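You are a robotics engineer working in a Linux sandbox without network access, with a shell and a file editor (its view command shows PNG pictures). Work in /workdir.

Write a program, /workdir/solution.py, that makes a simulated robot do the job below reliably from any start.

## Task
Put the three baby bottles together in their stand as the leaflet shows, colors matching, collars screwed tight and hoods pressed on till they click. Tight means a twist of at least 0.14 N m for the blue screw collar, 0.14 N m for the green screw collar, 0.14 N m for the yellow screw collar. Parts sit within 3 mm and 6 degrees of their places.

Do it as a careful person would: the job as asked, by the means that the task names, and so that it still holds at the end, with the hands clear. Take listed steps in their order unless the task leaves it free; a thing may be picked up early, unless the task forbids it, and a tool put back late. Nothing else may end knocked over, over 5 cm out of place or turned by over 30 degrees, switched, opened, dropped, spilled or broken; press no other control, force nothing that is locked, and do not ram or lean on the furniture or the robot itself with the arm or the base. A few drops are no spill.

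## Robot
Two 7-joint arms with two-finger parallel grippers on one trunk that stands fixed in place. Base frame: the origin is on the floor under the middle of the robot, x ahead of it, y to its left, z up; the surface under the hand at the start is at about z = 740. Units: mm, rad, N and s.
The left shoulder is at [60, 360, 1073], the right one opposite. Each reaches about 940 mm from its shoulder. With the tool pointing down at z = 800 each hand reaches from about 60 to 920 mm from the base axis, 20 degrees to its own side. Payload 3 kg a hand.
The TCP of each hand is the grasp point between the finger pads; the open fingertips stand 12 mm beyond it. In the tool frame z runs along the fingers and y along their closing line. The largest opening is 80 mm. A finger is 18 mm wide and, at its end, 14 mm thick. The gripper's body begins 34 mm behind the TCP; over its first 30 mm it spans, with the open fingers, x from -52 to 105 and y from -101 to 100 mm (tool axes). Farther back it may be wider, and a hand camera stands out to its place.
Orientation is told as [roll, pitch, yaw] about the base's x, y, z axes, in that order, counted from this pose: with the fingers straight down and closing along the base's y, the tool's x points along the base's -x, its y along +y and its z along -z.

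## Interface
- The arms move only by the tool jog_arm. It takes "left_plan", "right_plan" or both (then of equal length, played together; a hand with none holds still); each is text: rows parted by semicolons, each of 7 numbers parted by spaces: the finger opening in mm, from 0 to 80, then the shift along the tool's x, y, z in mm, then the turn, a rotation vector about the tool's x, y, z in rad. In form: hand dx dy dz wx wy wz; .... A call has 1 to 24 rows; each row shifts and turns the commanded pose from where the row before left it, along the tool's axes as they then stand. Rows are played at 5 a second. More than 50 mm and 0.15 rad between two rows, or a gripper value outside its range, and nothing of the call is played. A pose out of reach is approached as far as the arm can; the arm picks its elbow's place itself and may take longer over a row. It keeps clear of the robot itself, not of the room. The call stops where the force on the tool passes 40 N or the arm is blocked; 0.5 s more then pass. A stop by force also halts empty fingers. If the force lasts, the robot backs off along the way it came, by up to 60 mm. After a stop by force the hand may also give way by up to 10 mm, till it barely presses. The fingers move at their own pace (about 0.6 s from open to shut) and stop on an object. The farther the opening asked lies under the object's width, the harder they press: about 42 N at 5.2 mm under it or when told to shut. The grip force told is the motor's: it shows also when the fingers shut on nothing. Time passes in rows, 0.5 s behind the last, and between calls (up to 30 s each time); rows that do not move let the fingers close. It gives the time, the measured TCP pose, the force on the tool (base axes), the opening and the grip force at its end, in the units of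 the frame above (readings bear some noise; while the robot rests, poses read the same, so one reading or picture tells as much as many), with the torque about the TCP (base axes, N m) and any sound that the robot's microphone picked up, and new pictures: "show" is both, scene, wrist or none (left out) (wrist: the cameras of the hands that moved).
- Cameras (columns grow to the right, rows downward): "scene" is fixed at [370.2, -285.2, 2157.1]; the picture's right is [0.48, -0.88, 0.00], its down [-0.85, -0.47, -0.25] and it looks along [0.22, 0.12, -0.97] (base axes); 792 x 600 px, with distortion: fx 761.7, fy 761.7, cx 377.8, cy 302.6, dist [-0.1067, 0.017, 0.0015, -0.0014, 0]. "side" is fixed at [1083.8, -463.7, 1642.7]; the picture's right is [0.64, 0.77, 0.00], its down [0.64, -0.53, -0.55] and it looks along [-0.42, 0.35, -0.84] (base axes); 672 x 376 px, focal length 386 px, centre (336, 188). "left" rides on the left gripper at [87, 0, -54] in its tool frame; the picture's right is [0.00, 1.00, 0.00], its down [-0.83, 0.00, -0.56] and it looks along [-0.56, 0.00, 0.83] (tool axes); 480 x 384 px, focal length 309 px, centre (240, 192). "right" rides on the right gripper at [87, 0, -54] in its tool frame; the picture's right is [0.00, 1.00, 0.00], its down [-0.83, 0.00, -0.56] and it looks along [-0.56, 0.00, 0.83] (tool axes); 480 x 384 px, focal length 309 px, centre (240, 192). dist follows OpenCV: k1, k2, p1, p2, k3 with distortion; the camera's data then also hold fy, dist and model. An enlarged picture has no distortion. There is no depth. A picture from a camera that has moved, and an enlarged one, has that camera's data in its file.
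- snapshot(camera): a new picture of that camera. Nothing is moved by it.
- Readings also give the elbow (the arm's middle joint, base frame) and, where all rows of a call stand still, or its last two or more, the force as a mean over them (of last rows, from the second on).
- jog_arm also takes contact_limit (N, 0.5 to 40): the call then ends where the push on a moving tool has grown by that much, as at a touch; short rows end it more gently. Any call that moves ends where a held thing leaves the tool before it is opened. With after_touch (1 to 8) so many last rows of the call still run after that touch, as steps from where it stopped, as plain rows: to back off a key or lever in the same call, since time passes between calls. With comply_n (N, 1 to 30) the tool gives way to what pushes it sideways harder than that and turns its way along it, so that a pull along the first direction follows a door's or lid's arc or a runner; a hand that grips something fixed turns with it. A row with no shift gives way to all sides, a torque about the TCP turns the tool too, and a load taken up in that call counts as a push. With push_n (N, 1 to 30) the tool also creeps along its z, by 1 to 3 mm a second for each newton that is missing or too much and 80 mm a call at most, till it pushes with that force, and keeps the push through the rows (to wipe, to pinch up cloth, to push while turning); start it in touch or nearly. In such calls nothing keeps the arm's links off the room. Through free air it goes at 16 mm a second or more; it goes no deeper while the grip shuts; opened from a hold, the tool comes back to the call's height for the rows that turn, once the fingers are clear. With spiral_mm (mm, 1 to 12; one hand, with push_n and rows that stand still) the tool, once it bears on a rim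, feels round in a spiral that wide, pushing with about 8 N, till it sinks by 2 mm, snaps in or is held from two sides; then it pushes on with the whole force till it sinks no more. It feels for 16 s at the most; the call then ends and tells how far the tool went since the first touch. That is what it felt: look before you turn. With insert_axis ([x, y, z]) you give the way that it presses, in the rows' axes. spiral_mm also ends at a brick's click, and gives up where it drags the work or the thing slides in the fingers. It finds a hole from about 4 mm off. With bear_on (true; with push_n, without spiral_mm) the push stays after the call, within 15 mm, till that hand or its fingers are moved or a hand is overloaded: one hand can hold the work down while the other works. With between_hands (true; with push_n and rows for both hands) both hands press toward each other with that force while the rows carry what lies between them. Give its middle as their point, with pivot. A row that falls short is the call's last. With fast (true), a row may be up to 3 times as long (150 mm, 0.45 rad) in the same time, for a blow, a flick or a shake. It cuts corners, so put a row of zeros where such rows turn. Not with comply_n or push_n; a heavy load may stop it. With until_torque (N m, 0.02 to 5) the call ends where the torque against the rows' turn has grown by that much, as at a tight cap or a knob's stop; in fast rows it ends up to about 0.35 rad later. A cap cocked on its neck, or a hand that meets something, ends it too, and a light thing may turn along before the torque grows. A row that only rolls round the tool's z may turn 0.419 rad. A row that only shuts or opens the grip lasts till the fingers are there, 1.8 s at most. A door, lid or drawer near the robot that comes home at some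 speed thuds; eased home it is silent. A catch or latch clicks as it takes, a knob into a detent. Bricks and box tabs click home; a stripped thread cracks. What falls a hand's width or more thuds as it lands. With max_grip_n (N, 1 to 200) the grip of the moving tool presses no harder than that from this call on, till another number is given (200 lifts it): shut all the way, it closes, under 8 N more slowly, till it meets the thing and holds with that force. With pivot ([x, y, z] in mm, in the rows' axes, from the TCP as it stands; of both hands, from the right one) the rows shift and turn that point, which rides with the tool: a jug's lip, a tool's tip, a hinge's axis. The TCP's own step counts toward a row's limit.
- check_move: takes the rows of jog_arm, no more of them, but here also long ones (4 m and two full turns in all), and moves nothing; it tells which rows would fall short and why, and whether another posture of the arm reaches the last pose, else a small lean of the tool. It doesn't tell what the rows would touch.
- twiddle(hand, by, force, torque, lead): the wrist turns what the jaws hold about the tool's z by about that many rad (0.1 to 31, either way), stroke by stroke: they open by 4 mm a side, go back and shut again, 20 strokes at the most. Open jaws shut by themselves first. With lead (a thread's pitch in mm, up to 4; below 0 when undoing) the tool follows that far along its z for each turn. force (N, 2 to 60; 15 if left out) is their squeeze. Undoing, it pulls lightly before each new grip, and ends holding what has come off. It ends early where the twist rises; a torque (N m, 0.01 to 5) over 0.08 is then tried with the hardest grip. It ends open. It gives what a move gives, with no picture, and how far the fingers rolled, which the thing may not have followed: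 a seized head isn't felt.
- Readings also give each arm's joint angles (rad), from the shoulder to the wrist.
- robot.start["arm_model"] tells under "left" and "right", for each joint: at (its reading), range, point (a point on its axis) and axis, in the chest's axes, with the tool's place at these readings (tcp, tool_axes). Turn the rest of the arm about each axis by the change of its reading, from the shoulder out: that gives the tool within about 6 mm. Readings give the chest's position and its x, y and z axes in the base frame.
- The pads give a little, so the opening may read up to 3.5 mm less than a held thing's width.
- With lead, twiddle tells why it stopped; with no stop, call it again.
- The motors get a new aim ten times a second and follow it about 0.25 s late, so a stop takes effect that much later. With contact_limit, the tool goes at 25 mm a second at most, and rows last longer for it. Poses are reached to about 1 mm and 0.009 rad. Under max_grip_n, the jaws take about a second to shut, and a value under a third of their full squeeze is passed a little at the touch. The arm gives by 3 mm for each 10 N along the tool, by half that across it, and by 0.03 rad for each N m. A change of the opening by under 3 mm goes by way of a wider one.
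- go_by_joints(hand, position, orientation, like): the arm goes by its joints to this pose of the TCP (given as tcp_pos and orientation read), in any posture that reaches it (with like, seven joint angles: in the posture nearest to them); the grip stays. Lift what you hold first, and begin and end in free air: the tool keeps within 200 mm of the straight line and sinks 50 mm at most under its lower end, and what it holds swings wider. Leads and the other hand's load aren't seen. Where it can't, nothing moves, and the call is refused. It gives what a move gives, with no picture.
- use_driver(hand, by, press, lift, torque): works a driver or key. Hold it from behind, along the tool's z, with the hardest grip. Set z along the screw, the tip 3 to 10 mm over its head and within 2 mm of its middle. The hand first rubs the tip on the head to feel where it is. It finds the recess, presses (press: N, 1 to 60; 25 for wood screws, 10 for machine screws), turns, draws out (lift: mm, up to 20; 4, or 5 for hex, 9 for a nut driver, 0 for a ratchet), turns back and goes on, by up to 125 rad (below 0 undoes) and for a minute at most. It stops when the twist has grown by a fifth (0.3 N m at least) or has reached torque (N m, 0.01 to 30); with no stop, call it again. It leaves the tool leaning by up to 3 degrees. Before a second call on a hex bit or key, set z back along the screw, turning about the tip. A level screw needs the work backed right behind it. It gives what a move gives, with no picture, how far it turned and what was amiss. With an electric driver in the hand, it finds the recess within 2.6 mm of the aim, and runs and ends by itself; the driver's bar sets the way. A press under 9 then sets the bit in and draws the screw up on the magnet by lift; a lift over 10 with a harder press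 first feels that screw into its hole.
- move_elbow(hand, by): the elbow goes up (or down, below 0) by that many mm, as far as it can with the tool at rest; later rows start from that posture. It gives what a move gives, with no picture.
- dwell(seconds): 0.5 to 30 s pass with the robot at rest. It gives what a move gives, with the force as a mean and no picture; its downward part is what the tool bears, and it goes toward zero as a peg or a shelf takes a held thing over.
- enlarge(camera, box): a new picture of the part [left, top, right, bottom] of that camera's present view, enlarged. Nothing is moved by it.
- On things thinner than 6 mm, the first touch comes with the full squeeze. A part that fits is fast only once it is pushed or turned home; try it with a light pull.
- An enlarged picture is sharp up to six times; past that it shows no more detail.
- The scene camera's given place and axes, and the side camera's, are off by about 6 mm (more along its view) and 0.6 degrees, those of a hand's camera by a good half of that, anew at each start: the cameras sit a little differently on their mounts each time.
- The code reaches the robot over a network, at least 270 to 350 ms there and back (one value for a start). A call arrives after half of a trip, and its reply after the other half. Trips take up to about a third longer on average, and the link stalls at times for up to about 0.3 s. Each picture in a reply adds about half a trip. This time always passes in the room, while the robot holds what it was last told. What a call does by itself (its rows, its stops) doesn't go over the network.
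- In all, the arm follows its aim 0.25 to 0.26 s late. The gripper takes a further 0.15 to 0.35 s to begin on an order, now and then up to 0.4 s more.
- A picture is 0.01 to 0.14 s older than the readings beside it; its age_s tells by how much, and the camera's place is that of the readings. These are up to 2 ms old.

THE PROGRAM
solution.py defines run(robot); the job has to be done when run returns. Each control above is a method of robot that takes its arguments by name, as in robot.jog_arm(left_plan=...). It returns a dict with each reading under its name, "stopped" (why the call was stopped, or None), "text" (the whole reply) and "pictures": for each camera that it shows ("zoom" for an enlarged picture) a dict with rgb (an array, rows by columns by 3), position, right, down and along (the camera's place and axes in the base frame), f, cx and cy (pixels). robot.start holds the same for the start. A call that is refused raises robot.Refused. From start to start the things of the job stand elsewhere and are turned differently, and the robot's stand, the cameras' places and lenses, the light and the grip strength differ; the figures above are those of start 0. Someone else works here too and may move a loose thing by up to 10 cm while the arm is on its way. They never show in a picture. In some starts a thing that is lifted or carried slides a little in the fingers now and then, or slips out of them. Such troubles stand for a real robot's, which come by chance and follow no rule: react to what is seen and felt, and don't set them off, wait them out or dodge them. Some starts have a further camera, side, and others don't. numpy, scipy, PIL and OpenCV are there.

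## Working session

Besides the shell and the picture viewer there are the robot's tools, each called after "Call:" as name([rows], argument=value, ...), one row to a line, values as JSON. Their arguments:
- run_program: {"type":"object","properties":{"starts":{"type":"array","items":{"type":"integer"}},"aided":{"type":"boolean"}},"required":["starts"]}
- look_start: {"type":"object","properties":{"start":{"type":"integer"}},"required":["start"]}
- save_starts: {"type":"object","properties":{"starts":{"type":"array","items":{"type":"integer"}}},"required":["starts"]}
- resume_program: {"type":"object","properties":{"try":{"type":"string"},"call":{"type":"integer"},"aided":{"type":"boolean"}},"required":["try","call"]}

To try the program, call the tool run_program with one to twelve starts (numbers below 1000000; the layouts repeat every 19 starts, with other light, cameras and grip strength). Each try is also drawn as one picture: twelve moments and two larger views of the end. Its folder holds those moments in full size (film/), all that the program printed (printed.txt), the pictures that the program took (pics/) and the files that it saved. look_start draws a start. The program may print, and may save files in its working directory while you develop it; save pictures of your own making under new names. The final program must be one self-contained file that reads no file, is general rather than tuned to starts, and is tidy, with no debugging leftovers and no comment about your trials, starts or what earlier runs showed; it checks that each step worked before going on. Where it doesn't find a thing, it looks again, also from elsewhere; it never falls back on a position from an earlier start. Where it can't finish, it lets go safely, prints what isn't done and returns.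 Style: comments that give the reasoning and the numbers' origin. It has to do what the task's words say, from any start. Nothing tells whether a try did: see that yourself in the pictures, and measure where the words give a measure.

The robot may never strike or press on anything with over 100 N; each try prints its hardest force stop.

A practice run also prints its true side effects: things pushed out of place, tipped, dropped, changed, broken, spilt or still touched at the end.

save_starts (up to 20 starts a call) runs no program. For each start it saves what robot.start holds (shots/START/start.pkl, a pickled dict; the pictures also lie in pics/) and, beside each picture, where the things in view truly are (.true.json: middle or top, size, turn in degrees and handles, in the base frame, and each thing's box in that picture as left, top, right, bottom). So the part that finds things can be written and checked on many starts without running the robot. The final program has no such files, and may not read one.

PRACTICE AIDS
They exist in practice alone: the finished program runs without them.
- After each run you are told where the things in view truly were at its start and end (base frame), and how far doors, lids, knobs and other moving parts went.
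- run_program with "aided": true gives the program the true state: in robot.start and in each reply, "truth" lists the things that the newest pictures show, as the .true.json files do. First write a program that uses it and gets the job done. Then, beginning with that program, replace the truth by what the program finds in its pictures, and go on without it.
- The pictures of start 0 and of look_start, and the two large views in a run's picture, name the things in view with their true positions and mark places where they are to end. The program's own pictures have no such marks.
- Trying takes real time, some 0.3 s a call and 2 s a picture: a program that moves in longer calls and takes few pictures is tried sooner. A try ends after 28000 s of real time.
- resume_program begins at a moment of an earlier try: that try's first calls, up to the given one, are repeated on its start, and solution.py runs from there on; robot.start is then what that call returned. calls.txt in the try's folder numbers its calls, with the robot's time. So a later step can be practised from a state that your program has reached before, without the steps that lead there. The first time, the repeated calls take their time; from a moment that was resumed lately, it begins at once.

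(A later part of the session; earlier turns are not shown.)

```bash
cd /workdir; cat src/40_plan.py src/50_table.py
```

```text
# --------------------------------------------------------------------------
# Planning
# --------------------------------------------------------------------------

@dataclass
class Handling:
    height: float            # of the TCP over the part's foot
    width: float             # that the part has there
    seat: float              # height of its foot over the table when it has been put in its place
    low_grip: float = 0      # where a fallen one is taken, to leave its top free for the other hand
    high_grip: tuple = ()    # between which heights that hand finds straight sides


# The fingertips stand 12 mm beyond the TCP and the palm 34 mm behind it. The bottle is taken
# just under its shoulder, the nipple just over its flange, the collar by its ribbed band and the
# hood so high that the palm passes over the hoods beside it.
HANDLING = {
    "ring": Handling(15, 59, 6),
    "bottle": Handling(85, 49, 6, 40, (85, 92)),
    "nipple": Handling(23, 26.5, 108, 4, (42, 45)),
    "collar": Handling(15, 47.5, 110, 5, (15, 18)),
    "hood": Handling(26, 47.5, 114.5, 4, (26, 36)),
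}


def opening_for(kind):
    return HANDLING[kind].width + SPARE_OPENING


def box_points(x, y, z, spacing):
    """Points on the surface of a box with these ranges."""
    ranges = [np.linspace(*span, int(np.ceil((span[1] - span[0]) / spacing)) + 1) for span in (x, y, z)]
    points = np.array(list(itertools.product(*ranges)))
    return points[np.any([np.isin(points[:, k], span) for k, span in enumerate((x, y, z))], axis=0)]


# The hand in the tool's frame, from the task's figures and from pictures of it:
# the body, which widens toward the back, the box at its one side and the camera at the other.
HAND_BODY = np.vstack([box_points((-22, 22), (-102, 102), (-46, -34), 12),
                       box_points((-31, 31), (-102, 102), (-130, -58), 26),
                       box_points((-56, -32), (-18, 18), (-88, -44), 15),
                       box_points((30, 110), (-18, 18), (-110, -44), 17)])
# A finger is 14 mm thick at its tip and 26 mm at the palm.
FINGER = np.array([(x * half, y * thick, z)
                   for z, half, thick in ((12, 9, 14), (0, 9.5, 17), (-17, 10, 21.5), (-34, 11, 26))
                   for x in (-1, 0, 1) for y in (0, 0.5, 1)])


def hand_points(pose, opening):
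    finger = FINGER + [0, opening / 2, 0]
    return pose.position + np.vstack([finger, finger * [1, -1, 1], HAND_BODY]) @ pose.axes.T


def clears_table(points):
    """The table's height is known well, so the hand's points may come nearer to it than to other things."""
    return points[:, 2].min() >= TABLE + 1 and points[-len(HAND_BODY):, 2].min() >= TABLE + 6


class Obstacles:
    """Things as upright posts, and the leaflet.

    None of them overhangs, so a hand that is clear somewhere is clear all the way up from there.
    """

    def __init__(self, things, leaflet):
        self.leaflet = leaflet
        # A lying bottle is too long for one post, so it is a row of balls.
        posts = [(*thing.at(height)[:2], 30, thing.at(height)[2] + 30) for thing in things
                 if thing.kind == "bottle" and thing.tilt > 0.1 for height in (10, 32, 54, 76, 98)]
        posts += [(*thing.middle[:2], thing.footprint, thing.top) for thing in things
                  if thing.kind != "bottle" or thing.tilt <= 0.1]
        self.posts = np.array(posts).reshape(-1, 4)

    def clearance(self, points):
        """Each point's distance from the nearest obstacle."""
        middle = points.mean(axis=0)
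        span = np.linalg.norm(points[:, :2] - middle[:2], axis=1).max()
        x, y, radius, top = self.posts[np.linalg.norm(self.posts[:, :2] - middle[:2], axis=1) < span + 100].T
        beside = np.hypot(points[:, :1] - x, points[:, 1:2] - y) - radius
        nearest = np.maximum(beside, points[:, 2:] - top).min(axis=1, initial=100)
        return np.minimum(nearest, self.leaflet.clearance(points)) if self.leaflet else nearest

    def room(self, arm, pose, opening, held=None):
        """The least distance of the hand, the forearm and a held thing from the obstacles."""
        points = hand_points(pose, opening)
        if not clears_table(points):
            return 0.0
        # The wrist and the forearm are some 110 mm thick, and bulge out by 130 mm along the wrist's hinge.
        wrist, along = arm.wrist(pose), pose.axes[:, 2]
        inward = unit(sum(arm.highest_elbow(wrist)) - wrist)
        hinge = unit(np.cross(inward, along))
        balls = np.array([wrist + back * inward + aside * hinge for back in (0, 50, 100, 150, 200)
                          for aside in (-78, -39, 0, 39, 78)] + [pose.position - back * along for back in (150, 200)])
        room = min(self.clearance(points).min(), self.clearance(balls).min() - 54, balls[:, 2].min() - TABLE - 54)
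        if held:
            rims = circles([(held.shape.radius, share * held.shape.height) for share in (0, 0.33, 0.67, 1)], 12)
            rims = pose.carry(held).place(rims)
            room = min(room, self.clearance(rims).min())
        return room


LEAST_ROOM = 5         # twice what the joints' play and a thing's measured place add up to
AMPLE_ROOM = 14
LEAST_RESERVE = 6      # what the arm's model is good to
AMPLE_RESERVE = 16     # with less the elbow is nearly straight, and swings far for a small step
HOVER = 70             # from this far over a grip, the camera has the part in the middle of its picture
# A tilted hand reaches up to 90 mm farther, and leans away from what stands beside a part.
TILTS = (0.0, 0.15, -0.15, 0.3, -0.3, 0.4, -0.4, 0.48, -0.48, 0.56, -0.56, 0.7, -0.7)


@dataclass
class Grip:
    """A way for one arm to take or put down a part."""
    arm: Arm
    pose: Pose
    opening: float
    cost: float = 0.0
    tilt: float = 0.0
    square: bool = True    # the fingers close straight across the part's axis


def finger_depth(tilt):
    """How far under the TCP a tilted finger's corner is."""
    return 12 * np.cos(tilt) + 9 * abs(np.sin(tilt))


def grip_pose(thing, yaw, tilt=0.0):
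    """The pose that takes an upright thing; a tilted finger's corner goes no lower than an upright one's tip."""
    return Pose.tilted(thing.foot + (HANDLING[thing.kind].height + finger_depth(tilt) - 12) * UP, yaw, tilt)


def placing(held, foot, yaw):
    """The pose, at this yaw, that rests the held thing on `foot`.

    The hand leans to make it upright, or as far as the table allows if it will tip onto its foot from there.
    """
    level = Pose.tilted(np.zeros(3), yaw)
    lean = lean_between(level.axes @ held.axis, UP)
    needed = np.linalg.norm(lean) + 1e-9
    tipping = 0.95 * np.arctan(2 * held.shape.radius / held.shape.height)
    for tilt in [min(needed, most) for most in (0.75, 0.42) if needed - most < tipping] + [0]:
        pose = replace(level, lean=lean * tilt / needed)
        thing = pose.carry(held)
        pose = pose.shifted(foot - [*thing.middle[:2], thing.bottom])
        if clears_table(hand_points(pose, 0)):
            break
    return pose


def yaws(arm, point):
    """The yaws that keep the last joint 0.3 rad from its ends."""
    return arm.middle_yaw(point) + np.linspace(-2.55, 2.55, 35)


def reaches(arm, pose, reserve=LEAST_RESERVE):
    return min(arm.reserve(pose), arm.reserve(pose.shifted(HOVER * UP))) >= reserve


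def best_of(grips, obstacles):
    """The least awkward of the grips that are within reach and leave room; None if there is none.

    Little room counts most; besides, the camera is best kept on the robot's side, away from the leaflet.
    """
    def rated(grip):
        cost = (grip.cost + 10 * abs(grip.tilt) + 0.5 * max(AMPLE_RESERVE - grip.arm.reserve(grip.pose), 0)
                + 1.5 * abs(grip.pose.yaw - grip.arm.bearing(grip.pose.position)))
        return replace(grip, cost=cost)

    best = None
    for grip in sorted(map(rated, grips), key=lambda grip: grip.cost):
        if best and best.cost <= grip.cost:
            break
        if reaches(grip.arm, grip.pose):
            room = obstacles.room(grip.arm, grip.pose, grip.opening)
            grip.cost += max(AMPLE_ROOM - room, 0)
            if room >= LEAST_ROOM and (best is None or grip.cost < best.cost):
                best = grip
    return best


def upright_grips(arms, thing, tilts=(0.0,)):
    return [Grip(arm, grip_pose(thing, yaw, tilt), opening_for(thing.kind), tilt=tilt)
            for arm in arms if gap(arm.shoulder, thing.foot) < 940 for tilt in tilts for yaw in yaws(arm, thing.foot)]


def resting_grips(arm, held, foot):
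    return [Grip(arm, placing(held, foot, yaw), opening_for(held.kind)) for yaw in yaws(arm, foot)]


def fallen_grips(arms, part):
    """Grips from above on a part that lies or leans.

    Cheapest are those from which the other hand can take it over: square, near its foot, and with the
    camera over that end. Any other only serves to bring it out into the open.
    """
    shape, handling = part.shape, HANDLING[part.kind]
    spots = [(handling.low_grip if part.tilt > 1.2 else handling.height, 0)]
    spots += [(share * shape.height, 25) for share in ((0.15, 0.55, 0.75, 0.93) if part.kind == "bottle" else (0.5,))]
    on_its_side = np.hypot(*part.axis[:2]) > 0.35
    toward_top = np.arctan2(part.axis[1], part.axis[0])
    for arm, (height, cost) in itertools.product(arms, spots):
        middle = arm.middle_yaw(part.foot)
        for askew in np.arange(-15, 17) * np.pi / 16:
            yaw = middle + wrap(toward_top + askew - middle)
            across = abs(np.sin(askew)) if on_its_side else 0
            # The fingers turn a part that is slightly askew straight as they shut.
            square = across < 0.25
            opening = 2 * shape.radius + shape.height * across + SPARE_OPENING
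            if abs(yaw - middle) > 2.7 or not (square or cost and part.kind != "bottle"):
                continue
            extra = 20 * across + 25 * (on_its_side and abs(askew) > 0.3 and not cost)
            for tilt in TILTS if cost else TILTS[:5]:
                point = part.at(height)
                # The fingertips stay off the table, and the palm off the part.
                point[2] = max(point[2], TABLE + finger_depth(tilt) + 2.5, min(part.top, point[2] + 40) - 28)
                yield Grip(arm, Pose.tilted(point, yaw, tilt), min(opening, 80), cost + extra, tilt, square)


def centred(held, square):
    """A thing in the tool's frame once the pads have pushed it into their middle and, if `square`, straight."""
    axis = unit(held.axis * [1, 0, 1]) if square else held.axis
    height = -held.foot @ held.axis
    return replace(held, foot=held.at(height) * [1, 0, 1] - height * axis, axis=axis)


def second_grip(held):
    """At what height and yaw a second hand can take a held part from its top; None if it can't or needn't."""
    height, highest = HANDLING[held.kind].high_grip
    if held.axis[2] > 0.74:
        # Upside down in the first hand, it is taken from the opposite side with the fingers crossed.
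        return height, 0.0
    # Else the fingers close side by side, the second pair's tips 3 mm short of the first pair.
    height = max(height, ((FINGER - held.foot) @ held.axis).max() + 15)
    across = held.axis[2] > -0.22 and held.axis[0] < 0    # and the first hand's camera is out of the way
    return (height, np.pi / 2) if across and height <= highest else None


def route(arm, goal, obstacles):
    """The corners of a way to the goal: a straight line as seen from above, over one hump.

    A held part stays as low as it safely can, so it doesn't fall far if it slips.
    """
    start = arm.aim
    count = 2 + int(max(gap(start.position, goal.position) / 24, start.twist_to(goal) / 0.14))
    poses = [start.towards(goal, k / count) for k in range(count + 1)]
    heights = []
    for pose in poses:
        height = min(start.position[2], goal.position[2]) if arm.held else pose.position[2]
        while (obstacles.room(arm, pose.at_height(height), arm.opening, arm.held) < 12
               or arm.held and pose.at_height(height).carry(arm.held).bottom < TABLE + 12):
            height += 6
            if height > TABLE + 420:
                raise Trouble(f"there is no free way for the {arm.side} arm")
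        heights.append(height)
    # Each height is reached one step early and kept one step longer.
    rising = np.maximum.accumulate([start.position[2], *heights, heights[-1]])[2:]
    falling = np.maximum.accumulate([goal.position[2], *heights[::-1], heights[0]])[:1:-1]
    corners = [pose.at_height(height) for pose, height in zip(poses, np.minimum(rising, falling))]
    corners[0] = start.at_height(max(corners[0].position[2], start.position[2]))
    # Corners on a straight stretch would only slow the arm down.
    bends = np.abs(np.diff([corner.position[2] for corner in corners], 2)) > 0.01
    return [corners[0], *itertools.compress(corners[1:-1], bends), corners[-1], goal]


# --------------------------------------------------------------------------
# What is where
# --------------------------------------------------------------------------

RING_PITCH = 76.0
ORDER = ("bottle", "nipple", "collar", "hood")
WANTED = [(kind, colour) for kind in ("ring", "bottle", "collar", "hood") for colour in COLOURS]
WANTED += [("nipple", "amber")] * 3


class Table:
    """The loose parts, the stand with what has been put on it, and the leaflet."""

    def __init__(self, things, leaflet):
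        self.leaflet = leaflet
        self.loose = [thing for thing in things if thing.kind != "ring"]
        # The rings are moulded in a row, so they are set exactly on their common line.
        rings = [thing for thing in things if thing.kind == "ring"]
        first, last = max(itertools.combinations(rings, 2), key=lambda pair: gap(pair[0].foot, pair[1].foot))
        middle, line = np.mean([ring.foot for ring in rings], axis=0), unit(last.foot - first.foot)
        rings.sort(key=lambda ring: ring.foot @ line)
        self.stacks = {ring.colour: [replace(ring, foot=middle + (k - 1) * RING_PITCH * line)]
                       for k, ring in enumerate(rings)}
        # Whatever lies between the things that stand on the table is table too.
        self.top = cv2.convexHull(np.float32([thing.foot[:2] for thing in self.loose + self.base()]))

    @property
    def rings(self):
        return [stack[0] for stack in self.stacks.values()]

    @property
    def mounted(self):
        return [thing for stack in self.stacks.values() for thing in stack]

    @property
    def known(self):
        return [thing for thing in self.loose if not thing.lost] + self.mounted

    @property
    def standing(self):
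        return [thing for thing in self.loose if thing.stands]

    def base(self, rings=None):
        first, middle, last = (ring.foot for ring in rings or self.rings)
        line = unit(last - first)
        return [Thing("base", "white", middle * [1, 1, 0] + TABLE * UP + u * line + v * np.cross(UP, line))
                for u in np.linspace(-98, 98, 6) for v in (-21, 21)]

    def obstacles(self, without=(), filled=False):
        """What is in the hand's way now or, if `filled`, once the three bottles are finished."""
        things = self.known + self.base()
        if filled:
            things = [thing for thing in things if thing.kind != "bottle"]
            things += [self.seated("hood", colour) for colour in self.stacks]
        return Obstacles([thing for thing in things if thing not in without], self.leaflet)

    def seated(self, kind, colour):
        """A part where it is to go: in the ring, or on the bottle once that stands there."""
        under = self.stacks[colour][:2][-1]
        return Thing(kind, "amber" if kind == "nipple" else colour,
                     np.array([*under.foot[:2], TABLE + HANDLING[kind].seat]))

    def free_spots(self, part, keep_clear):
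        """Places on the table with room for a part, the nearest and least crowded first."""
        others = [thing for thing in self.loose if thing is not part and not thing.lost]
        spots = []
        for x, y in itertools.product(range(480, 860, 14), range(-560, 561, 14)):
            foot = np.array([x, y, TABLE])
            nearest = min([gap(foot, thing.middle) - thing.footprint for thing in others], default=100)
            inside = cv2.pointPolygonTest(self.top, (x, y), True)
            aloof = min(gap(foot, thing.middle) for thing in [*self.rings, *keep_clear])
            # A part's radius and an open finger beside it make 45 mm.
            if nearest > 36 and aloof > 80 and inside > -5:
                crowding = max(56 - nearest, 0) + 0.5 * max(125 - aloof, 0) + max(15 - inside, 0)
                spots.append((gap(foot, part.foot) + 10 * crowding, foot))
        return [foot for _, foot in sorted(spots, key=lambda spot: spot[0])]

    # ---- the loose parts in pictures

    def notice(self, view):
        """Bring the loose parts up to date with a picture; gives those that it shows for sure."""
        sure = []
        for thing in self.loose:
            if not thing.lost and view.shows(view.project(thing.at(thing.shape.coloured_middle))):
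                seen, share = settle(view, thing)
                if share * overlap(view, seen) > 0.35:
                    thing.foot = seen.foot
                    sure.append(thing)
        for kind, colour in dict.fromkeys((thing.kind, thing.colour) for thing in self.standing if thing not in sure):
            for seen, score in detect(view, kind, colour):
                unsure = [thing for thing in self.standing
                          if (thing.kind, thing.colour) == (kind, colour) and thing not in sure]
                thing = min(unsure, key=lambda thing: gap(thing.foot, seen.foot), default=None)
                if thing and score > 0.55 and self.could_stand(thing, seen, view):
                    thing.foot = seen.foot
                    sure.append(thing)
        return sure

    def could_stand(self, thing, seen, view):
        """A place is not believed if it is taken, or if the leaflet's pictures are in the line of sight."""
        if self.leaflet and self.leaflet.hides(view, seen.at(seen.shape.coloured_middle)):
            return False
        return gap(seen.foot, thing.foot) < 130 and all(gap(seen.foot, other.middle) > 28
                                                        for other in self.known if other is not thing)

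    def stray_spots(self, view, part):
        """Where a picture shows a part's colour and nothing known accounts for it, nearest to its last place first."""
        spots = [view.on_level(pixel, TABLE + 20) for pixel in blobs(view, strays(view, part.colour))]
        spots = [spot for spot in spots if spot is not None and not (self.leaflet and self.leaflet.hides(view, spot))]
        return sorted(spots, key=lambda spot: gap(spot, part.foot))

    def found(self, part, seen):
        """Take note of how a lost part lies; it may even have dropped into its place."""
        part.foot, part.axis, part.lost = seen.foot, seen.axis, False
        if seen.tilt < 0.15 and abs(seen.foot[2] - TABLE) < 4:
            part.foot[2], part.axis = TABLE, UP
        for colour, stack in self.stacks.items():
            seat = self.seated(part.kind, colour)
            if (seat.colour == part.colour and len(stack) == ORDER.index(part.kind) + 1 and part.tilt < 0.1
                    and gap(part.foot, seat.foot) < 5 and abs(part.foot[2] - seat.foot[2]) < 4):
                self.loose.remove(part)
                stack.append(seat)

    # ---- the stand in pictures

    def move_stand(self, shift, angle):
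        middle = self.rings[1].foot
        for thing in self.mounted:
            thing.foot = thing.moved([*shift[:2], 0], angle * UP, middle).foot

    def follow_stand(self, view, colour=None):
        """Fit the stand, by its rings and the bottles' bands, to a picture; tells whether it is there.

        It takes two colours to tell how the stand is turned, but the one `colour` will do if it hasn't moved.
        A band counts half, since alone it would fit a bottle anywhere.
        """
        marks = [thing for stack in self.stacks.values() for thing in stack[:2]]
        middle = self.rings[1].foot

        def attempt(shift, angle):
            x, shares = fit(lambda x: [(view, mark.moved([*shift + x[:2], 0], (angle + x[2]) * UP, middle))
                                       for mark in marks], [15, 15, 0.15], (8, 4, 2))
            shift, angle = shift + x[:2], angle + x[2]
            scores = dict.fromkeys(COLOURS, 0.0)
            for mark, share in zip(marks, shares):
                scores[mark.colour] += share if mark.kind == "ring" else share / 2
            unmoved = colour and np.hypot(*shift) + RING_PITCH * abs(angle) < 8
            note("stand", {c: round(s, 2) for c, s in scores.items()}, shift.round(1), round(angle, 3))
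            return max(sorted(scores.values())[1], scores[colour] if unmoved else 0), shift, angle

        best = attempt(np.zeros(2), 0.0)
        if best[0] < 0.45:
            best = max([best] + [attempt(*guess) for guess in self.stand_guesses(view)], key=lambda result: result[0])
        if best[0] >= 0.45:
            self.move_stand(*best[1:])
        return best[0] >= 0.45

    def stand_guesses(self, view):
        """Shifts and turns that put two rings onto two patches of their colours."""
        middle = self.rings[1].foot
        spots = {ring: [view.on_level(pixel, ring.top - 8) for pixel in blobs(view, view.mask[ring.colour])]
                 for ring in self.rings}
        for one, other in itertools.combinations(self.rings, 2):
            for a, b in itertools.product(spots[one], spots[other]):
                if a is None or b is None or abs(gap(a, b) - gap(one.foot, other.foot)) > 20:
                    continue
                was, now = other.foot - one.foot, b - a
                angle = wrap(np.arctan2(now[1], now[0]) - np.arctan2(was[1], was[0]))
                shift = (a + b) / 2 - middle - turn(angle * UP) @ ((one.foot + other.foot) / 2 - middle)
                # With a bottle in the ring, only the near side of either shows.
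                for depth in (0, 20):
                    yield shift[:2] + depth * unit(((a + b) / 2 - view.position)[:2]), angle

    def plain_view(self, colour, yaw):
        """Whether a hand over this ring, at this yaw, sees it past the other bottles."""
        camera = self.stacks[colour][0].foot - RING_PITCH * heading(yaw)
        return all(gap(camera, stack[0].foot) > 36 for stack in self.stacks.values() if len(stack) > 1)

    def inspect(self, view, colour, level=-1):
        """Measure a bottle, which has 2 mm of play in its ring, and one part of its stack; gives that, or None."""
        stack = self.stacks[colour]
        bottle, part = stack[1], stack[level]

        def model(x):
            pairs = [(view, bottle.moved([*x[:2], 0]))]
            if part is not bottle:
                pairs.append((view, part.moved([*x[:2] + x[2:4], x[4]], [*x[5:], 0])))
            return pairs

        x, shares = fit(model, [5, 5, 0.7, 0.7, 5, 0.1, 0.1], (5, 3, 1.5))
        seen = model(x)[-1][1]
        note("inspect", part, x.round(2), shares.round(2), round(gap(bottle.foot[:2] + x[:2], stack[0].foot), 1))
        if min(shares) < 0.3 or gap(bottle.foot[:2] + x[:2], stack[0].foot) > 5:
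            return None
        for thing in stack[1:]:
            thing.foot = thing.foot + [*x[:2], 0]
        return seen


def take_stock(views, leaflet):
    """The wanted things that the pictures show, each where the pictures agree best, and those they don't."""
    sightings = [(thing, score) for view in views for kind, colour in dict.fromkeys(WANTED)
                 for thing, score in detect(view, kind, colour)
                 if not (leaflet and leaflet.hides(view, thing.at(thing.shape.coloured_middle)))]

    def support(thing):
        return sum(score - 0.4 for other, score in sightings
                   if (other.kind, other.colour) == (thing.kind, thing.colour) and gap(other.foot, thing.foot) < 20)

    things, missing = [], list(WANTED)
    for thing, score in sorted(sightings, key=lambda sighting: -support(sighting[0]) - sighting[1]):
        if ((thing.kind, thing.colour) in missing and support(thing) > 0.12
                and all(gap(thing.foot, other.foot) > 30 for other in things)):
            missing.remove((thing.kind, thing.colour))
            things.append(thing)
    return things, missing


def camera_error(views, things):
    """How a hand's camera really sits on its mount: the error for which each thing is in one place in all views."""
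    pairs = []
    for view in views:
        for index, thing in enumerate(things):
            if gap(view.position, thing.foot) < 330 and view.shows(view.project(thing.foot), 20):
                seen, share = settle(view, thing, (8, 4, 2))
                # The hood's pale flanks make it the least exact mark.
                if share * overlap(view, seen) > 0.55 and thing.kind != "hood":
                    pairs.append((view, index))
    indices = [index for _, index in pairs]
    marks = sorted({index for index in indices if indices.count(index) > 1})
    if not marks:
        raise Trouble("nothing was seen from two sides")
    pairs = [(view, index, 6 + 2 * marks.index(index)) for view, index in pairs if index in marks]
    # The task gives the mount's error as about 3.5 mm and 0.35 degrees.
    x, _ = fit(lambda x: [(view.corrected(x[:6]), things[index].moved([*x[k:k + 2], 0])) for view, index, k in pairs],
               [3.5] * 3 + [0.006] * 3 + [10] * 2 * len(marks), (8, 4, 2, 1.5))
    return x[:6]
```

```bash
cd /workdir; sed -n 250,335p src/60_job.py; cat src/20_vision.py
```

```text
            raise Trouble(f"there is no place for the {part}")
        foot, grip = place
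        self.go(arm, grip.pose.shifted(HOVER * UP))
        view = self.look(arm)
        self.table.notice(view)
        seen = self.check_grip(arm, view)
        pose = placing(arm.held, foot, grip.pose.yaw)
        if self.table.obstacles().room(arm, pose, grip.opening, arm.held) < LEAST_ROOM - 2:
            raise Trouble(f"the place for the {part} isn't free")
        short = self.lower(arm, foot, grip.pose.yaw, 6, 25)
        part = arm.pose.carry(arm.held)
        note("put", round(short, 1), round(part.tilt, 2))
        if seen and abs(short) < 4 and part.tilt < 0.15:
            part = Thing(part.kind, part.colour, np.array([*part.foot[:2], TABLE]))
        else:
            part.lost = True
        self.table.loose.append(part)
        self.let_go(arm)
        if part not in self.table.notice(self.look(arm)):
            self.search(part)
        return part

    def set_aside(self, part, takers, keep_clear=()):
        """Stand a part where one of `takers` can take it with an upright hand."""
        grips = [best_of(upright_grips([arm], part, TILTS), self.table.obstacles([part])) for arm in self.arms]
        for grip in sorted(filter(None, grips), key=lambda grip: grip.cost):
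            if self.resting_place(grip.arm, grip.pose.take(part), part, takers, keep_clear):
                self.pick(grip, part)
                self.put_down(grip.arm, takers, keep_clear)
                return
        self.make_room(part)

    def make_room(self, part):
        """No hand can get at a part: take its nearest neighbour away for the next try."""
        for other in sorted(self.table.standing, key=lambda other: gap(other.foot, part.middle)):
            if other is not part and gap(other.foot, part.middle) < 130:
                grip = best_of(upright_grips(self.arms, other, TILTS), self.table.obstacles([other]))
                if grip:
                    self.pick(grip, other)
                    self.put_down(grip.arm, keep_clear=[part])
                    break
        raise Trouble(f"no hand could get at the {part}")

    # ---- fallen parts

    def stand_up(self, part):
        """Take a fallen part from above and stand it on its foot."""
        grip = best_of(fallen_grips(self.arms, part), self.table.obstacles([part]))
        if not grip:
            self.make_room(part)
        note("fallen grip", grip.arm.side, grip.pose, grip.cost, grip.square)
        self.pick(grip, part)
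        arm = grip.arm
        if grip.square and second_grip(arm.held):
            arm = self.hand_over(arm)
        if not self.put_down(arm).stands:
            raise Trouble(f"the {part} doesn't stand yet")

    def hand_over(self, giver):
        """Let the other hand take a part from its top, which no hand can reach while it lies; gives that arm."""
        taker, opening, obstacles = self.other(giver), opening_for(giver.held.kind), self.obstacles()
        height, yaw = second_grip(giver.held)

        def taking(part):
            return Pose(part.at(height), yaw * giver.sign, lean_between(UP, part.axis))

        def leaning(pose):
            return [replace(pose, lean=share * pose.lean) for share in (0, 0.5, 1)]

        # The hands meet between the arms, as low as there is room, and each leans by half of the part's turn.
        for level in range(90, 400, 10):
            offer = Pose.tilted([620, 0, TABLE + level], -giver.sign * np.pi / 2, np.arccos(-giver.held.axis[2]) / 2)
            take = taking(offer.carry(giver.held))
            poses = [(giver, pose, giver.held) for pose in leaning(offer) + leaning(offer.drawn_back(150))]
            poses += [(taker, pose, take.take(offer.carry(giver.held))) for pose in leaning(take)]
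            poses += [(taker, pose, None) for pose in leaning(take.drawn_back(150))]
            if min(obstacles.room(arm, pose, opening, held) for arm, pose, held in poses) >= AMPLE_ROOM:
                break
        self.go(giver, leaning(offer)[0])
        giver.move([offer])
        self.check_grip(giver, self.look(giver))
        part = giver.pose.carry(giver.held)
        take = taking(part)
        try:
            taker.move(route(taker, leaning(take.drawn_back(150))[0], obstacles), opening)
            taker.move([take.drawn_back(150), take.drawn_back(60)])

# --------------------------------------------------------------------------
# Seeing
# --------------------------------------------------------------------------

# The paints' RGB relative to the grey table's, read off pictures.
PAINT = {"blue": (0.61, 1, 1.46), "green": (0.58, 1, 0.59),
         "yellow": (1.28, 1, 0.32), "amber": (1.31, 1, 0.63)}
# Two colour differences that are zero for every grey, in light or shade.
CHROMA = np.array([[1, -1, 0], [0.5, 0.5, -1]], np.float32)


class View:
    """A picture and the camera that took it."""

    def __init__(self, picture):
        self.rgb = np.asarray(picture["rgb"], np.float32)
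        self.size = np.array(self.rgb.shape[1::-1])
        self.position = np.array(picture["position"], float)
        self.axes = np.array([picture[name] for name in ("right", "down", "along")], float)
        self.focal = np.array([picture["f"], picture.get("fy", picture["f"])], float)
        self.centre = np.array([picture["cx"], picture["cy"]], float)
        self.distortion = np.array(picture.get("dist", np.zeros(5)), float)
        self.signal, self.mask, self.grey = {}, {}, None
        self.known = []    # the things whose places were known when it was taken

    def corrected(self, error):
        """The same view with the camera shifted and turned, in its own axes, by error[:3] and error[3:]."""
        view = copy.copy(self)
        view.position = self.position + error[:3] @ self.axes
        view.axes = turn(error[3:]) @ self.axes
        return view

    def project(self, points):
        local = (points - self.position) @ self.axes.T
        flat = local[..., :2] / np.maximum(local[..., 2:], 1.0)
        if self.distortion.any():
            k1, k2, p1, p2, k3 = self.distortion
            x, y = flat[..., 0], flat[..., 1]
            rr = x * x + y * y
            radial = 1 + rr * (k1 + rr * (k2 + rr * k3))
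            flat = np.stack([x * radial + 2 * p1 * x * y + p2 * (rr + 2 * x * x),
                             y * radial + 2 * p2 * x * y + p1 * (rr + 2 * y * y)], -1)
        return flat * self.focal + self.centre

    def on_level(self, pixel, height):
        """Where the ray through a pixel meets a level plane; None if it runs too flat."""
        flat = ((np.asarray(pixel, float) - self.centre) / self.focal).reshape(1, 1, 2)
        ray = np.append(cv2.undistortPoints(flat, np.eye(3), self.distortion), 1) @ self.axes
        if ray[2] > -0.2 or height >= self.position[2]:
            return None
        return self.position + ray * (height - self.position[2]) / ray[2]

    def scale(self, point):
        """Pixels per mm at a point."""
        return self.focal[0] / max((point - self.position) @ self.axes[2], 20.0)

    def shows(self, pixels, border=2):
        return np.all((pixels >= border) & (pixels < self.size - 1 - border), axis=-1)

    def before(self, thing):
        """The known things that may hide this one; a ring is too low and open to."""
        return [other for other in self.known
                if other.kind != "ring" and (other.kind, other.colour) != (thing.kind, thing.colour)]

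    def table_colour(self):
        """The median colour over the middle of the work area, which is mostly bare table."""
        x, y = np.meshgrid(np.arange(620, 860, 6), np.arange(-450, 451, 6))
        pixels = self.project(np.c_[x.ravel(), y.ravel(), np.full(x.size, TABLE)])
        column, row = pixels[self.shows(pixels)].astype(int).T
        return np.median(self.rgb[row, column], axis=0)

    def sort_colours(self, table_colour):
        """Work out, for each paint, how much of it each pixel has (signal) and which pixels are of it (mask)."""
        rgb = cv2.GaussianBlur(self.rgb, (0, 0), 0.7) / table_colour.astype(np.float32)
        self.grey = rgb.mean(axis=2)
        chroma = rgb @ CHROMA.T
        strength = np.linalg.norm(chroma, axis=2) + 1e-6
        # The paints' saturation is 0.6 to 1; half of that cuts blurred edges in the middle and
        # leaves out what shimmers through a bottle. The offset quiets the grain in deep shade.
        vivid = strength / (self.grey + 0.05) > 0.28
        for name, paint in PAINT.items():
            self.signal[name] = chroma @ unit(CHROMA @ np.float32(paint))
            self.mask[name] = vivid & (self.signal[name] > np.cos(0.5) * strength)
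        # Yellow and amber share their hue, but yellow has less than half as much blue as green.
        # Its blurred fringe is as pale as amber, so it takes in two pixels around it.
        deep = self.mask["yellow"] & (rgb[..., 2] + 0.04 < 0.48 * (rgb[..., 1] + 0.04))
        deep = cv2.morphologyEx(deep.astype(np.uint8), cv2.MORPH_OPEN, np.ones((2, 2), np.uint8))
        near_deep = cv2.dilate(deep, np.ones((5, 5), np.uint8)) > 0
        self.mask["yellow"] &= near_deep
        self.mask["amber"] &= ~near_deep


class Outline:
    """The convex outline that some points have in a picture."""

    def __init__(self, points, pixels):
        order = cv2.convexHull(pixels.astype(np.float32), returnPoints=False)[:, 0]
        self.points, self.pixels = points[order], pixels[order]
        side = np.roll(self.pixels, -1, axis=0) - self.pixels
        self.lengths = np.linalg.norm(side, axis=1) + 1e-9
        self.normals = np.c_[side[:, 1], -side[:, 0]] / self.lengths[:, None]

    def outside(self, pixels):
        """How far pixels lie outside (below 0: inside)."""
        return (pixels @ self.normals.T - np.sum(self.pixels * self.normals, axis=1)).max(axis=1)

    def samples(self):
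        """Points of the body and outward normals, some three pixels apart along the outline."""
        run = np.r_[0, np.cumsum(self.lengths)]
        where = np.linspace(0, run[-1], int(np.clip(run[-1] / 3, 12, 120)), endpoint=False)
        side = np.searchsorted(run, where, side="right") - 1
        share = ((where - run[side]) / self.lengths[side])[:, None]
        following = np.roll(self.points, -1, axis=0)
        return self.points[side] * (1 - share) + following[side] * share, self.normals[side]

    def drawn(self, low, high):
        """Which pixels of the box from `low` to `high` lie inside."""
        corners = np.int32(np.clip(self.pixels - low, -5000, 5000) * 16)
        return cv2.fillConvexPoly(np.zeros((high - low)[::-1], np.uint8), corners, 1, shift=4) > 0


def outlines(view, thing):
    """The outlines of a thing's coloured pieces, and those whose common part is cut out of them."""
    bore = thing.shape.bore
    if thing.shape.clear:
        # The band's inside pales behind the clear plastic, so it is open at the end that faces the camera.
        height = (view.position - thing.foot) @ thing.axis
        bore = bore[:1] if height < bore[0][0, 2] else bore[1:] if height > bore[1][0, 2] else []
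    return [[Outline(points, view.project(thing.place(points))) for points in group]
            for group in (thing.shape.pieces, bore)]


def contour(view, thing):
    """Points (in the thing's frame) where its colour should end, and the way out of it in the picture."""
    pieces, holes = outlines(view, thing)
    points, normals = [], []
    for outline in pieces + holes:
        point, normal = outline.samples()
        pixels = view.project(thing.place(point))
        keep = view.shows(pixels)
        if outline in pieces:
            for other in pieces:
                keep &= other.outside(pixels) > -0.3
            if holes:
                keep &= np.max([hole.outside(pixels) for hole in holes], axis=0) > 2
        else:
            normal = -normal
            keep &= np.min([piece.outside(pixels) for piece in pieces], axis=0) < -2
            for other in holes:
                keep &= other.outside(pixels) < 0.3
        points.append(point[keep])
        normals.append(normal[keep])
    points, normals = np.vstack(points), np.vstack(normals)
    placed, keep = thing.place(points), np.ones(len(points), bool)
    for other in view.before(thing):
        keep &= ~other.hides(view.position, placed)
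    return points[keep], normals[keep]


def sample(image, pixels, order=1):
    return map_coordinates(image, [pixels[..., 1], pixels[..., 0]], order=order, mode="nearest")


def find_edges(view, thing, reach):
    """Search `reach` mm to both sides of the contour for where the thing's colour really ends.

    Gives the contour points with an edge, their normals, the edges' pixels and
    the number of points that were tried.
    """
    points, normals = contour(view, thing)
    pixels = view.project(thing.place(points))
    span = max(reach * view.scale(thing.at(thing.shape.coloured_middle)), 2.0)
    steps = np.arange(-span - 1, span + 1.01, 0.5)
    lines = pixels[:, None] + steps[:, None] * normals[:, None]
    ahead = normals[:, None]
    signal, mask = view.signal[thing.colour], view.mask[thing.colour].view(np.uint8)
    fall = sample(signal, lines - ahead) - sample(signal, lines + ahead)
    # Shading makes steps inside a colour too; an edge has the paint behind it and none before it.
    is_edge = (sample(mask, lines - 2 * ahead, 0) > 0) & (sample(mask, lines + 3 * ahead, 0) == 0)
    best = np.argmax((fall * is_edge)[:, 1:-1], axis=1) + 1
    index = np.arange(len(points))
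    before, peak, after = (fall[index, best + k] for k in (-1, 0, 1))
    found = is_edge[index, best] & (peak > 0.02) & (peak >= before) & (peak >= after)
    offset = steps[best] + 0.25 * (before - after) / np.minimum(before - 2 * peak + after, -1e-6)
    return points[found], normals[found], (pixels + offset[:, None] * normals)[found], len(points)


def fit(model, spread, reaches=(6, 3, 1.5)):
    """Find the numbers x for which model(x), a list of (view, thing), fits the colour edges best.

    `spread` tells how far from zero each number is expected to lie. Also gives,
    for each pair, the share of its contour that lies on an edge.
    """
    spread = np.asarray(spread, float)
    x = np.zeros(len(spread))
    for reach in reaches:
        edges = [find_edges(view, thing, reach) for view, thing in model(x)]

        def misses(x):
            return [np.sum((view.project(thing.place(points)) - pixels) * normals, axis=1)
                    for (view, thing), (points, normals, pixels, _) in zip(model(x), edges)]

        start = np.concatenate(misses(x))
        slopes = np.stack([(np.concatenate(misses(x + step)) - start) * 100
                           for step in np.diag(spread / 100)], axis=1)
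        step, weights = np.zeros(len(x)), np.ones(len(start))
        for _ in range(8):
            # Neighbouring edges err together, so each counts as if it were good to two pixels.
            weighted = slopes.T * weights / 2.0 ** 2
            step = -np.linalg.solve(weighted @ slopes + np.eye(len(x)), weighted @ start + x / spread)
            miss = np.abs(start + slopes @ step)
            usual = max(1.5 * np.median(miss), 0.5) if len(miss) else 1.0
            weights = 1 / (1 + (miss / usual) ** 2) ** 2
        x = x + step * spread
    shares = [np.sum(np.abs(miss) < max(1.0, view.scale(thing.foot))) / max(tried * thing.shape.crisp, 20)
              for miss, (view, thing), (*_, tried) in zip(misses(x), model(x), edges)]
    return x, np.minimum(shares, 1)


def overlap(view, thing):
    """How well the thing's drawn shape and its colour's pixels there agree, from 0 to 1."""
    pieces, holes = outlines(view, thing)
    corners = np.vstack([piece.pixels for piece in pieces])
    if view.shows(corners).mean() < 0.75:
        return 0.0
    halo = max(4 * view.scale(thing.foot), 3)
    low = np.maximum(corners.min(axis=0) - halo, 0).astype(int)
    high = np.minimum(corners.max(axis=0) + halo + 1, view.size).astype(int)
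    body = np.any([piece.drawn(low, high) for piece in pieces], axis=0)
    telling = cv2.distanceTransform(np.uint8(~body), cv2.DIST_L2, 3) < halo
    if holes:
        body &= ~np.all([hole.drawn(low, high) for hole in holes], axis=0)
    rim = thing.place(np.vstack([piece.points for piece in pieces]))
    for other in view.before(thing):
        if other.hides(view.position, rim).any():
            telling &= ~Outline(other.shape.surface, view.project(other.place(other.shape.surface))).drawn(low, high)
    seen = view.mask[thing.colour][low[1]:high[1], low[0]:high[0]]
    # With less than half of it in view, the picture tells that much less.
    return np.sum(body & seen & telling) / max(np.sum((body | seen) & telling), np.sum(body) / 2, 1)


def settle(view, thing, reaches=(6, 3, 1.5)):
    """Slide a standing thing over its level onto its edges; gives it and the share that fits."""
    x, shares = fit(lambda x: [(view, thing.moved([*x, 0]))], [20, 20], reaches)
    return thing.moved([*x, 0]), shares[0]


def blobs(view, mask):
    """The middles of a mask's patches; a long patch may be two things and gives its ends too."""
    count, labels, stats, middles = cv2.connectedComponentsWithStats(mask.view(np.uint8))
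    for index in range(1, count):
        point = view.on_level(middles[index], TABLE + 20)
        if point is None or not in_work_area(point):
            continue
        # Parts show 400 to 3500 square mm of their paint.
        area = stats[index, cv2.CC_STAT_AREA] / view.scale(point) ** 2
        if 120 < area < 12000:
            yield middles[index]
            pixels = np.argwhere(labels == index)[:, ::-1] - middles[index]
            variance, directions = np.linalg.eigh(np.cov(pixels.T))
            if area > 1200 and variance[1] > 2 * variance[0]:
                yield from (middles[index] + side * np.sqrt(variance[1]) * directions[:, 1] for side in (-1, 1))


def in_work_area(point):
    """Ahead of the robot and within the 940 mm that an arm reaches, with some to spare."""
    return point[0] > 400 and np.hypot(point[0] - 60, abs(point[1]) - 360) < 1000


def detect(view, kind, colour):
    """All places where an upright thing of this kind and colour fits the picture, and how well.

    A thing in plain view scores over 0.5, another kind of thing in its place under 0.4.
    """
    level = TABLE + SHAPES["base"].height if kind == "ring" else TABLE
    found = []
    for pixel in blobs(view, view.mask[colour]):
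        middle = view.on_level(pixel, level + SHAPES[kind].coloured_middle)
        if middle is None:
            continue
        if kind == "bottle":
            # Only the near side of the band shows, and its middle lies 19 mm before the axis.
            middle[:2] += 19 * unit(middle[:2] - view.position[:2])
        thing, share = settle(view, Thing(kind, colour, np.array([*middle[:2], level])), (10, 4, 2))
        score = share * overlap(view, thing) if share > 0.5 else 0
        if score > 0.45:
            found.append((thing, score))
    return found


def strays(view, colour):
    """The mask of the pixels of one colour that belong to no known thing."""
    claimed = np.zeros(view.size[::-1], bool)
    for thing in view.known:
        if thing.colour == colour and (thing.middle - view.position) @ view.axes[2] > 40:
            for piece in outlines(view, thing)[0]:
                claimed |= piece.drawn(np.zeros(2, int), view.size)
    return view.mask[colour] & (cv2.dilate(np.uint8(claimed), np.ones((7, 7), np.uint8)) == 0)


def clear_edges(view, thing):
    """How plainly the outline of a bottle's clear body shows as steps of brightness, from 0 to 1."""
    steps = []
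    for piece in thing.shape.clear:
        points, normals = Outline(piece, view.project(thing.place(piece))).samples()
        pixels = view.project(thing.place(points))
        # The outline is placed by the short band, so its far ends may be a few pixels off.
        lines = sample(view.grey, pixels[:, None] + np.arange(-4, 5)[:, None] * normals[:, None])
        steps.append(np.minimum(np.abs(lines[:, 3:] - lines[:, :-3]).max(axis=1) / 0.15, 1) * view.shows(pixels))
    return np.concatenate(steps).mean()


def locate(views, part, near, leaflet):
    """Find a part near a point, however it lies, in pictures from several sides; gives it and how well it fits."""
    steps = np.arange(-120, 121, 5)
    grid = np.stack(np.meshgrid(near[0] + steps, near[1] + steps, TABLE + np.arange(8, 170, 5)), -1).reshape(-1, 3)
    if leaflet:
        grid = grid[leaflet.clearance(grid) > 8]
    # Its colour's middle is where the lines of sight through the stray patches meet.
    votes = sum(np.sqrt(sample(cv2.GaussianBlur(np.float32(strays(view, part.colour)), (0, 0), 16 * view.scale(near)),
                               view.project(grid))) * view.shows(view.project(grid)) for view in views)
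    middle = grid[np.argmax(votes)]

    def agreement(thing):
        sunk = TABLE - 2 - thing.place(np.vstack(thing.shape.pieces))[:, 2].min()
        return np.mean([overlap(view, thing) for view in views]) - 0.03 * max(sunk, 0)

    def refined(thing):
        across = turn_between(UP, thing.axis)[:, :2]

        def model(x):
            moved = thing.moved(x[:3], across @ x[3:], middle)
            return [(view, moved) for view in views]

        x, shares = fit(model, [10, 10, 10, 0.4, 0.4], (10, 7, 5, 3, 2, 1.5))
        return model(x)[0][1], shares.mean() * agreement(model(x)[0][1])

    axes = [np.cos(tilt) * UP + np.sin(tilt) * heading(angle) for tilt in np.linspace(0, np.pi, 7)
            for angle in np.linspace(0, 2 * np.pi, max(int(14 * np.sin(tilt)), 1), endpoint=False)]
    guesses = [Thing(part.kind, part.colour, middle - part.shape.coloured_middle * axis, axis) for axis in axes]
    guesses.sort(key=lambda guess: -sum(overlap(view, guess) for view in views))
    best = max(map(refined, guesses[:12] + [guess for guess in guesses[12:] if abs(guess.axis[2]) > 0.99]),
               key=lambda result: result[1])
    # A fit can get stuck some 0.3 rad off, so the best one is tipped to all sides and tried again.
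    tips = [turn_between(UP, best[0].axis) @ (0.3 * heading(angle)) for angle in np.arange(6) * np.pi / 3]
    thing, score = max([best] + [refined(best[0].moved(0, tip, middle)) for tip in tips], key=lambda result: result[1])
    if thing.shape.clear:
        # The band looks the same either way round; only the clear body tells where the neck is.
        flipped = replace(thing, foot=thing.at(2 * thing.shape.coloured_middle), axis=-thing.axis)
        thing = max(thing, flipped, key=lambda bottle: np.mean([clear_edges(view, bottle) for view in views])
                    - 0.03 * max(TABLE - 4 - bottle.bottom, 0))
    return thing, score


def find_leaflet(views):
    """Find the leaflet's front edge: 420 mm of white with bare table before it. None if there is none.

    The pictures are laid flat onto the table and averaged. That keeps the edge,
    which lies on the table, and fades the white bottles and arms, which each
    picture casts elsewhere.
    """
    cell, half, centre = 4.0, 170, np.array([900.0, 0.0, TABLE])
    steps = (np.arange(2 * half + 1) - half) * cell
    grid = centre + np.stack([*np.meshgrid(steps, steps), np.zeros((len(steps),) * 2)], axis=-1)
    total, count = np.zeros((2, *grid.shape[:2]), np.float32)
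    for view in views:
        pixels = view.project(grid)
        grey = sample(view.grey, pixels)
        telling = view.shows(pixels) & (grey > 0.55)    # darker than that are the fingers
        total += telling * np.clip((grey - 1.3) / 0.2, -1, 1)    # paper is 1.5 to 2 times as bright as the table
        count += telling
    white = total / np.maximum(count, 1)
    best, leaflet = 1.2, None
    for facing in np.radians(np.arange(-60, 61, 1.5)):
        turned = cv2.warpAffine(white, cv2.getRotationMatrix2D((half, half), np.degrees(facing), 1), white.shape)
        strips = cv2.blur(turned, (5, int(Leaflet.WIDTH / cell)))
        # The sheet goes on for far behind its edge, unlike the stand's white base,
        # and has table to both sides of it, unlike the wall.
        score = 0.7 * np.roll(strips, -3, 1) + 0.3 * np.roll(strips, -26, 1) - np.roll(strips, 3, 1)
        patches = np.roll(cv2.blur(turned, (5, 12)), -3, 1)
        score -= 0.5 * np.maximum(np.roll(patches, 62, 0), np.roll(patches, -62, 0))
        # It is put up to be read, so it stands ahead of the robot.
        score[np.hypot(*np.meshgrid(1.8 * steps, steps)) > 450] = 0
        row, column = np.unravel_index(np.argmax(score), score.shape)
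        if score[row, column] > best:
            best = score[row, column]
            leaflet = Leaflet(centre + turn(facing * UP) @ [steps[column], steps[row], 0], facing)
    return leaflet
```

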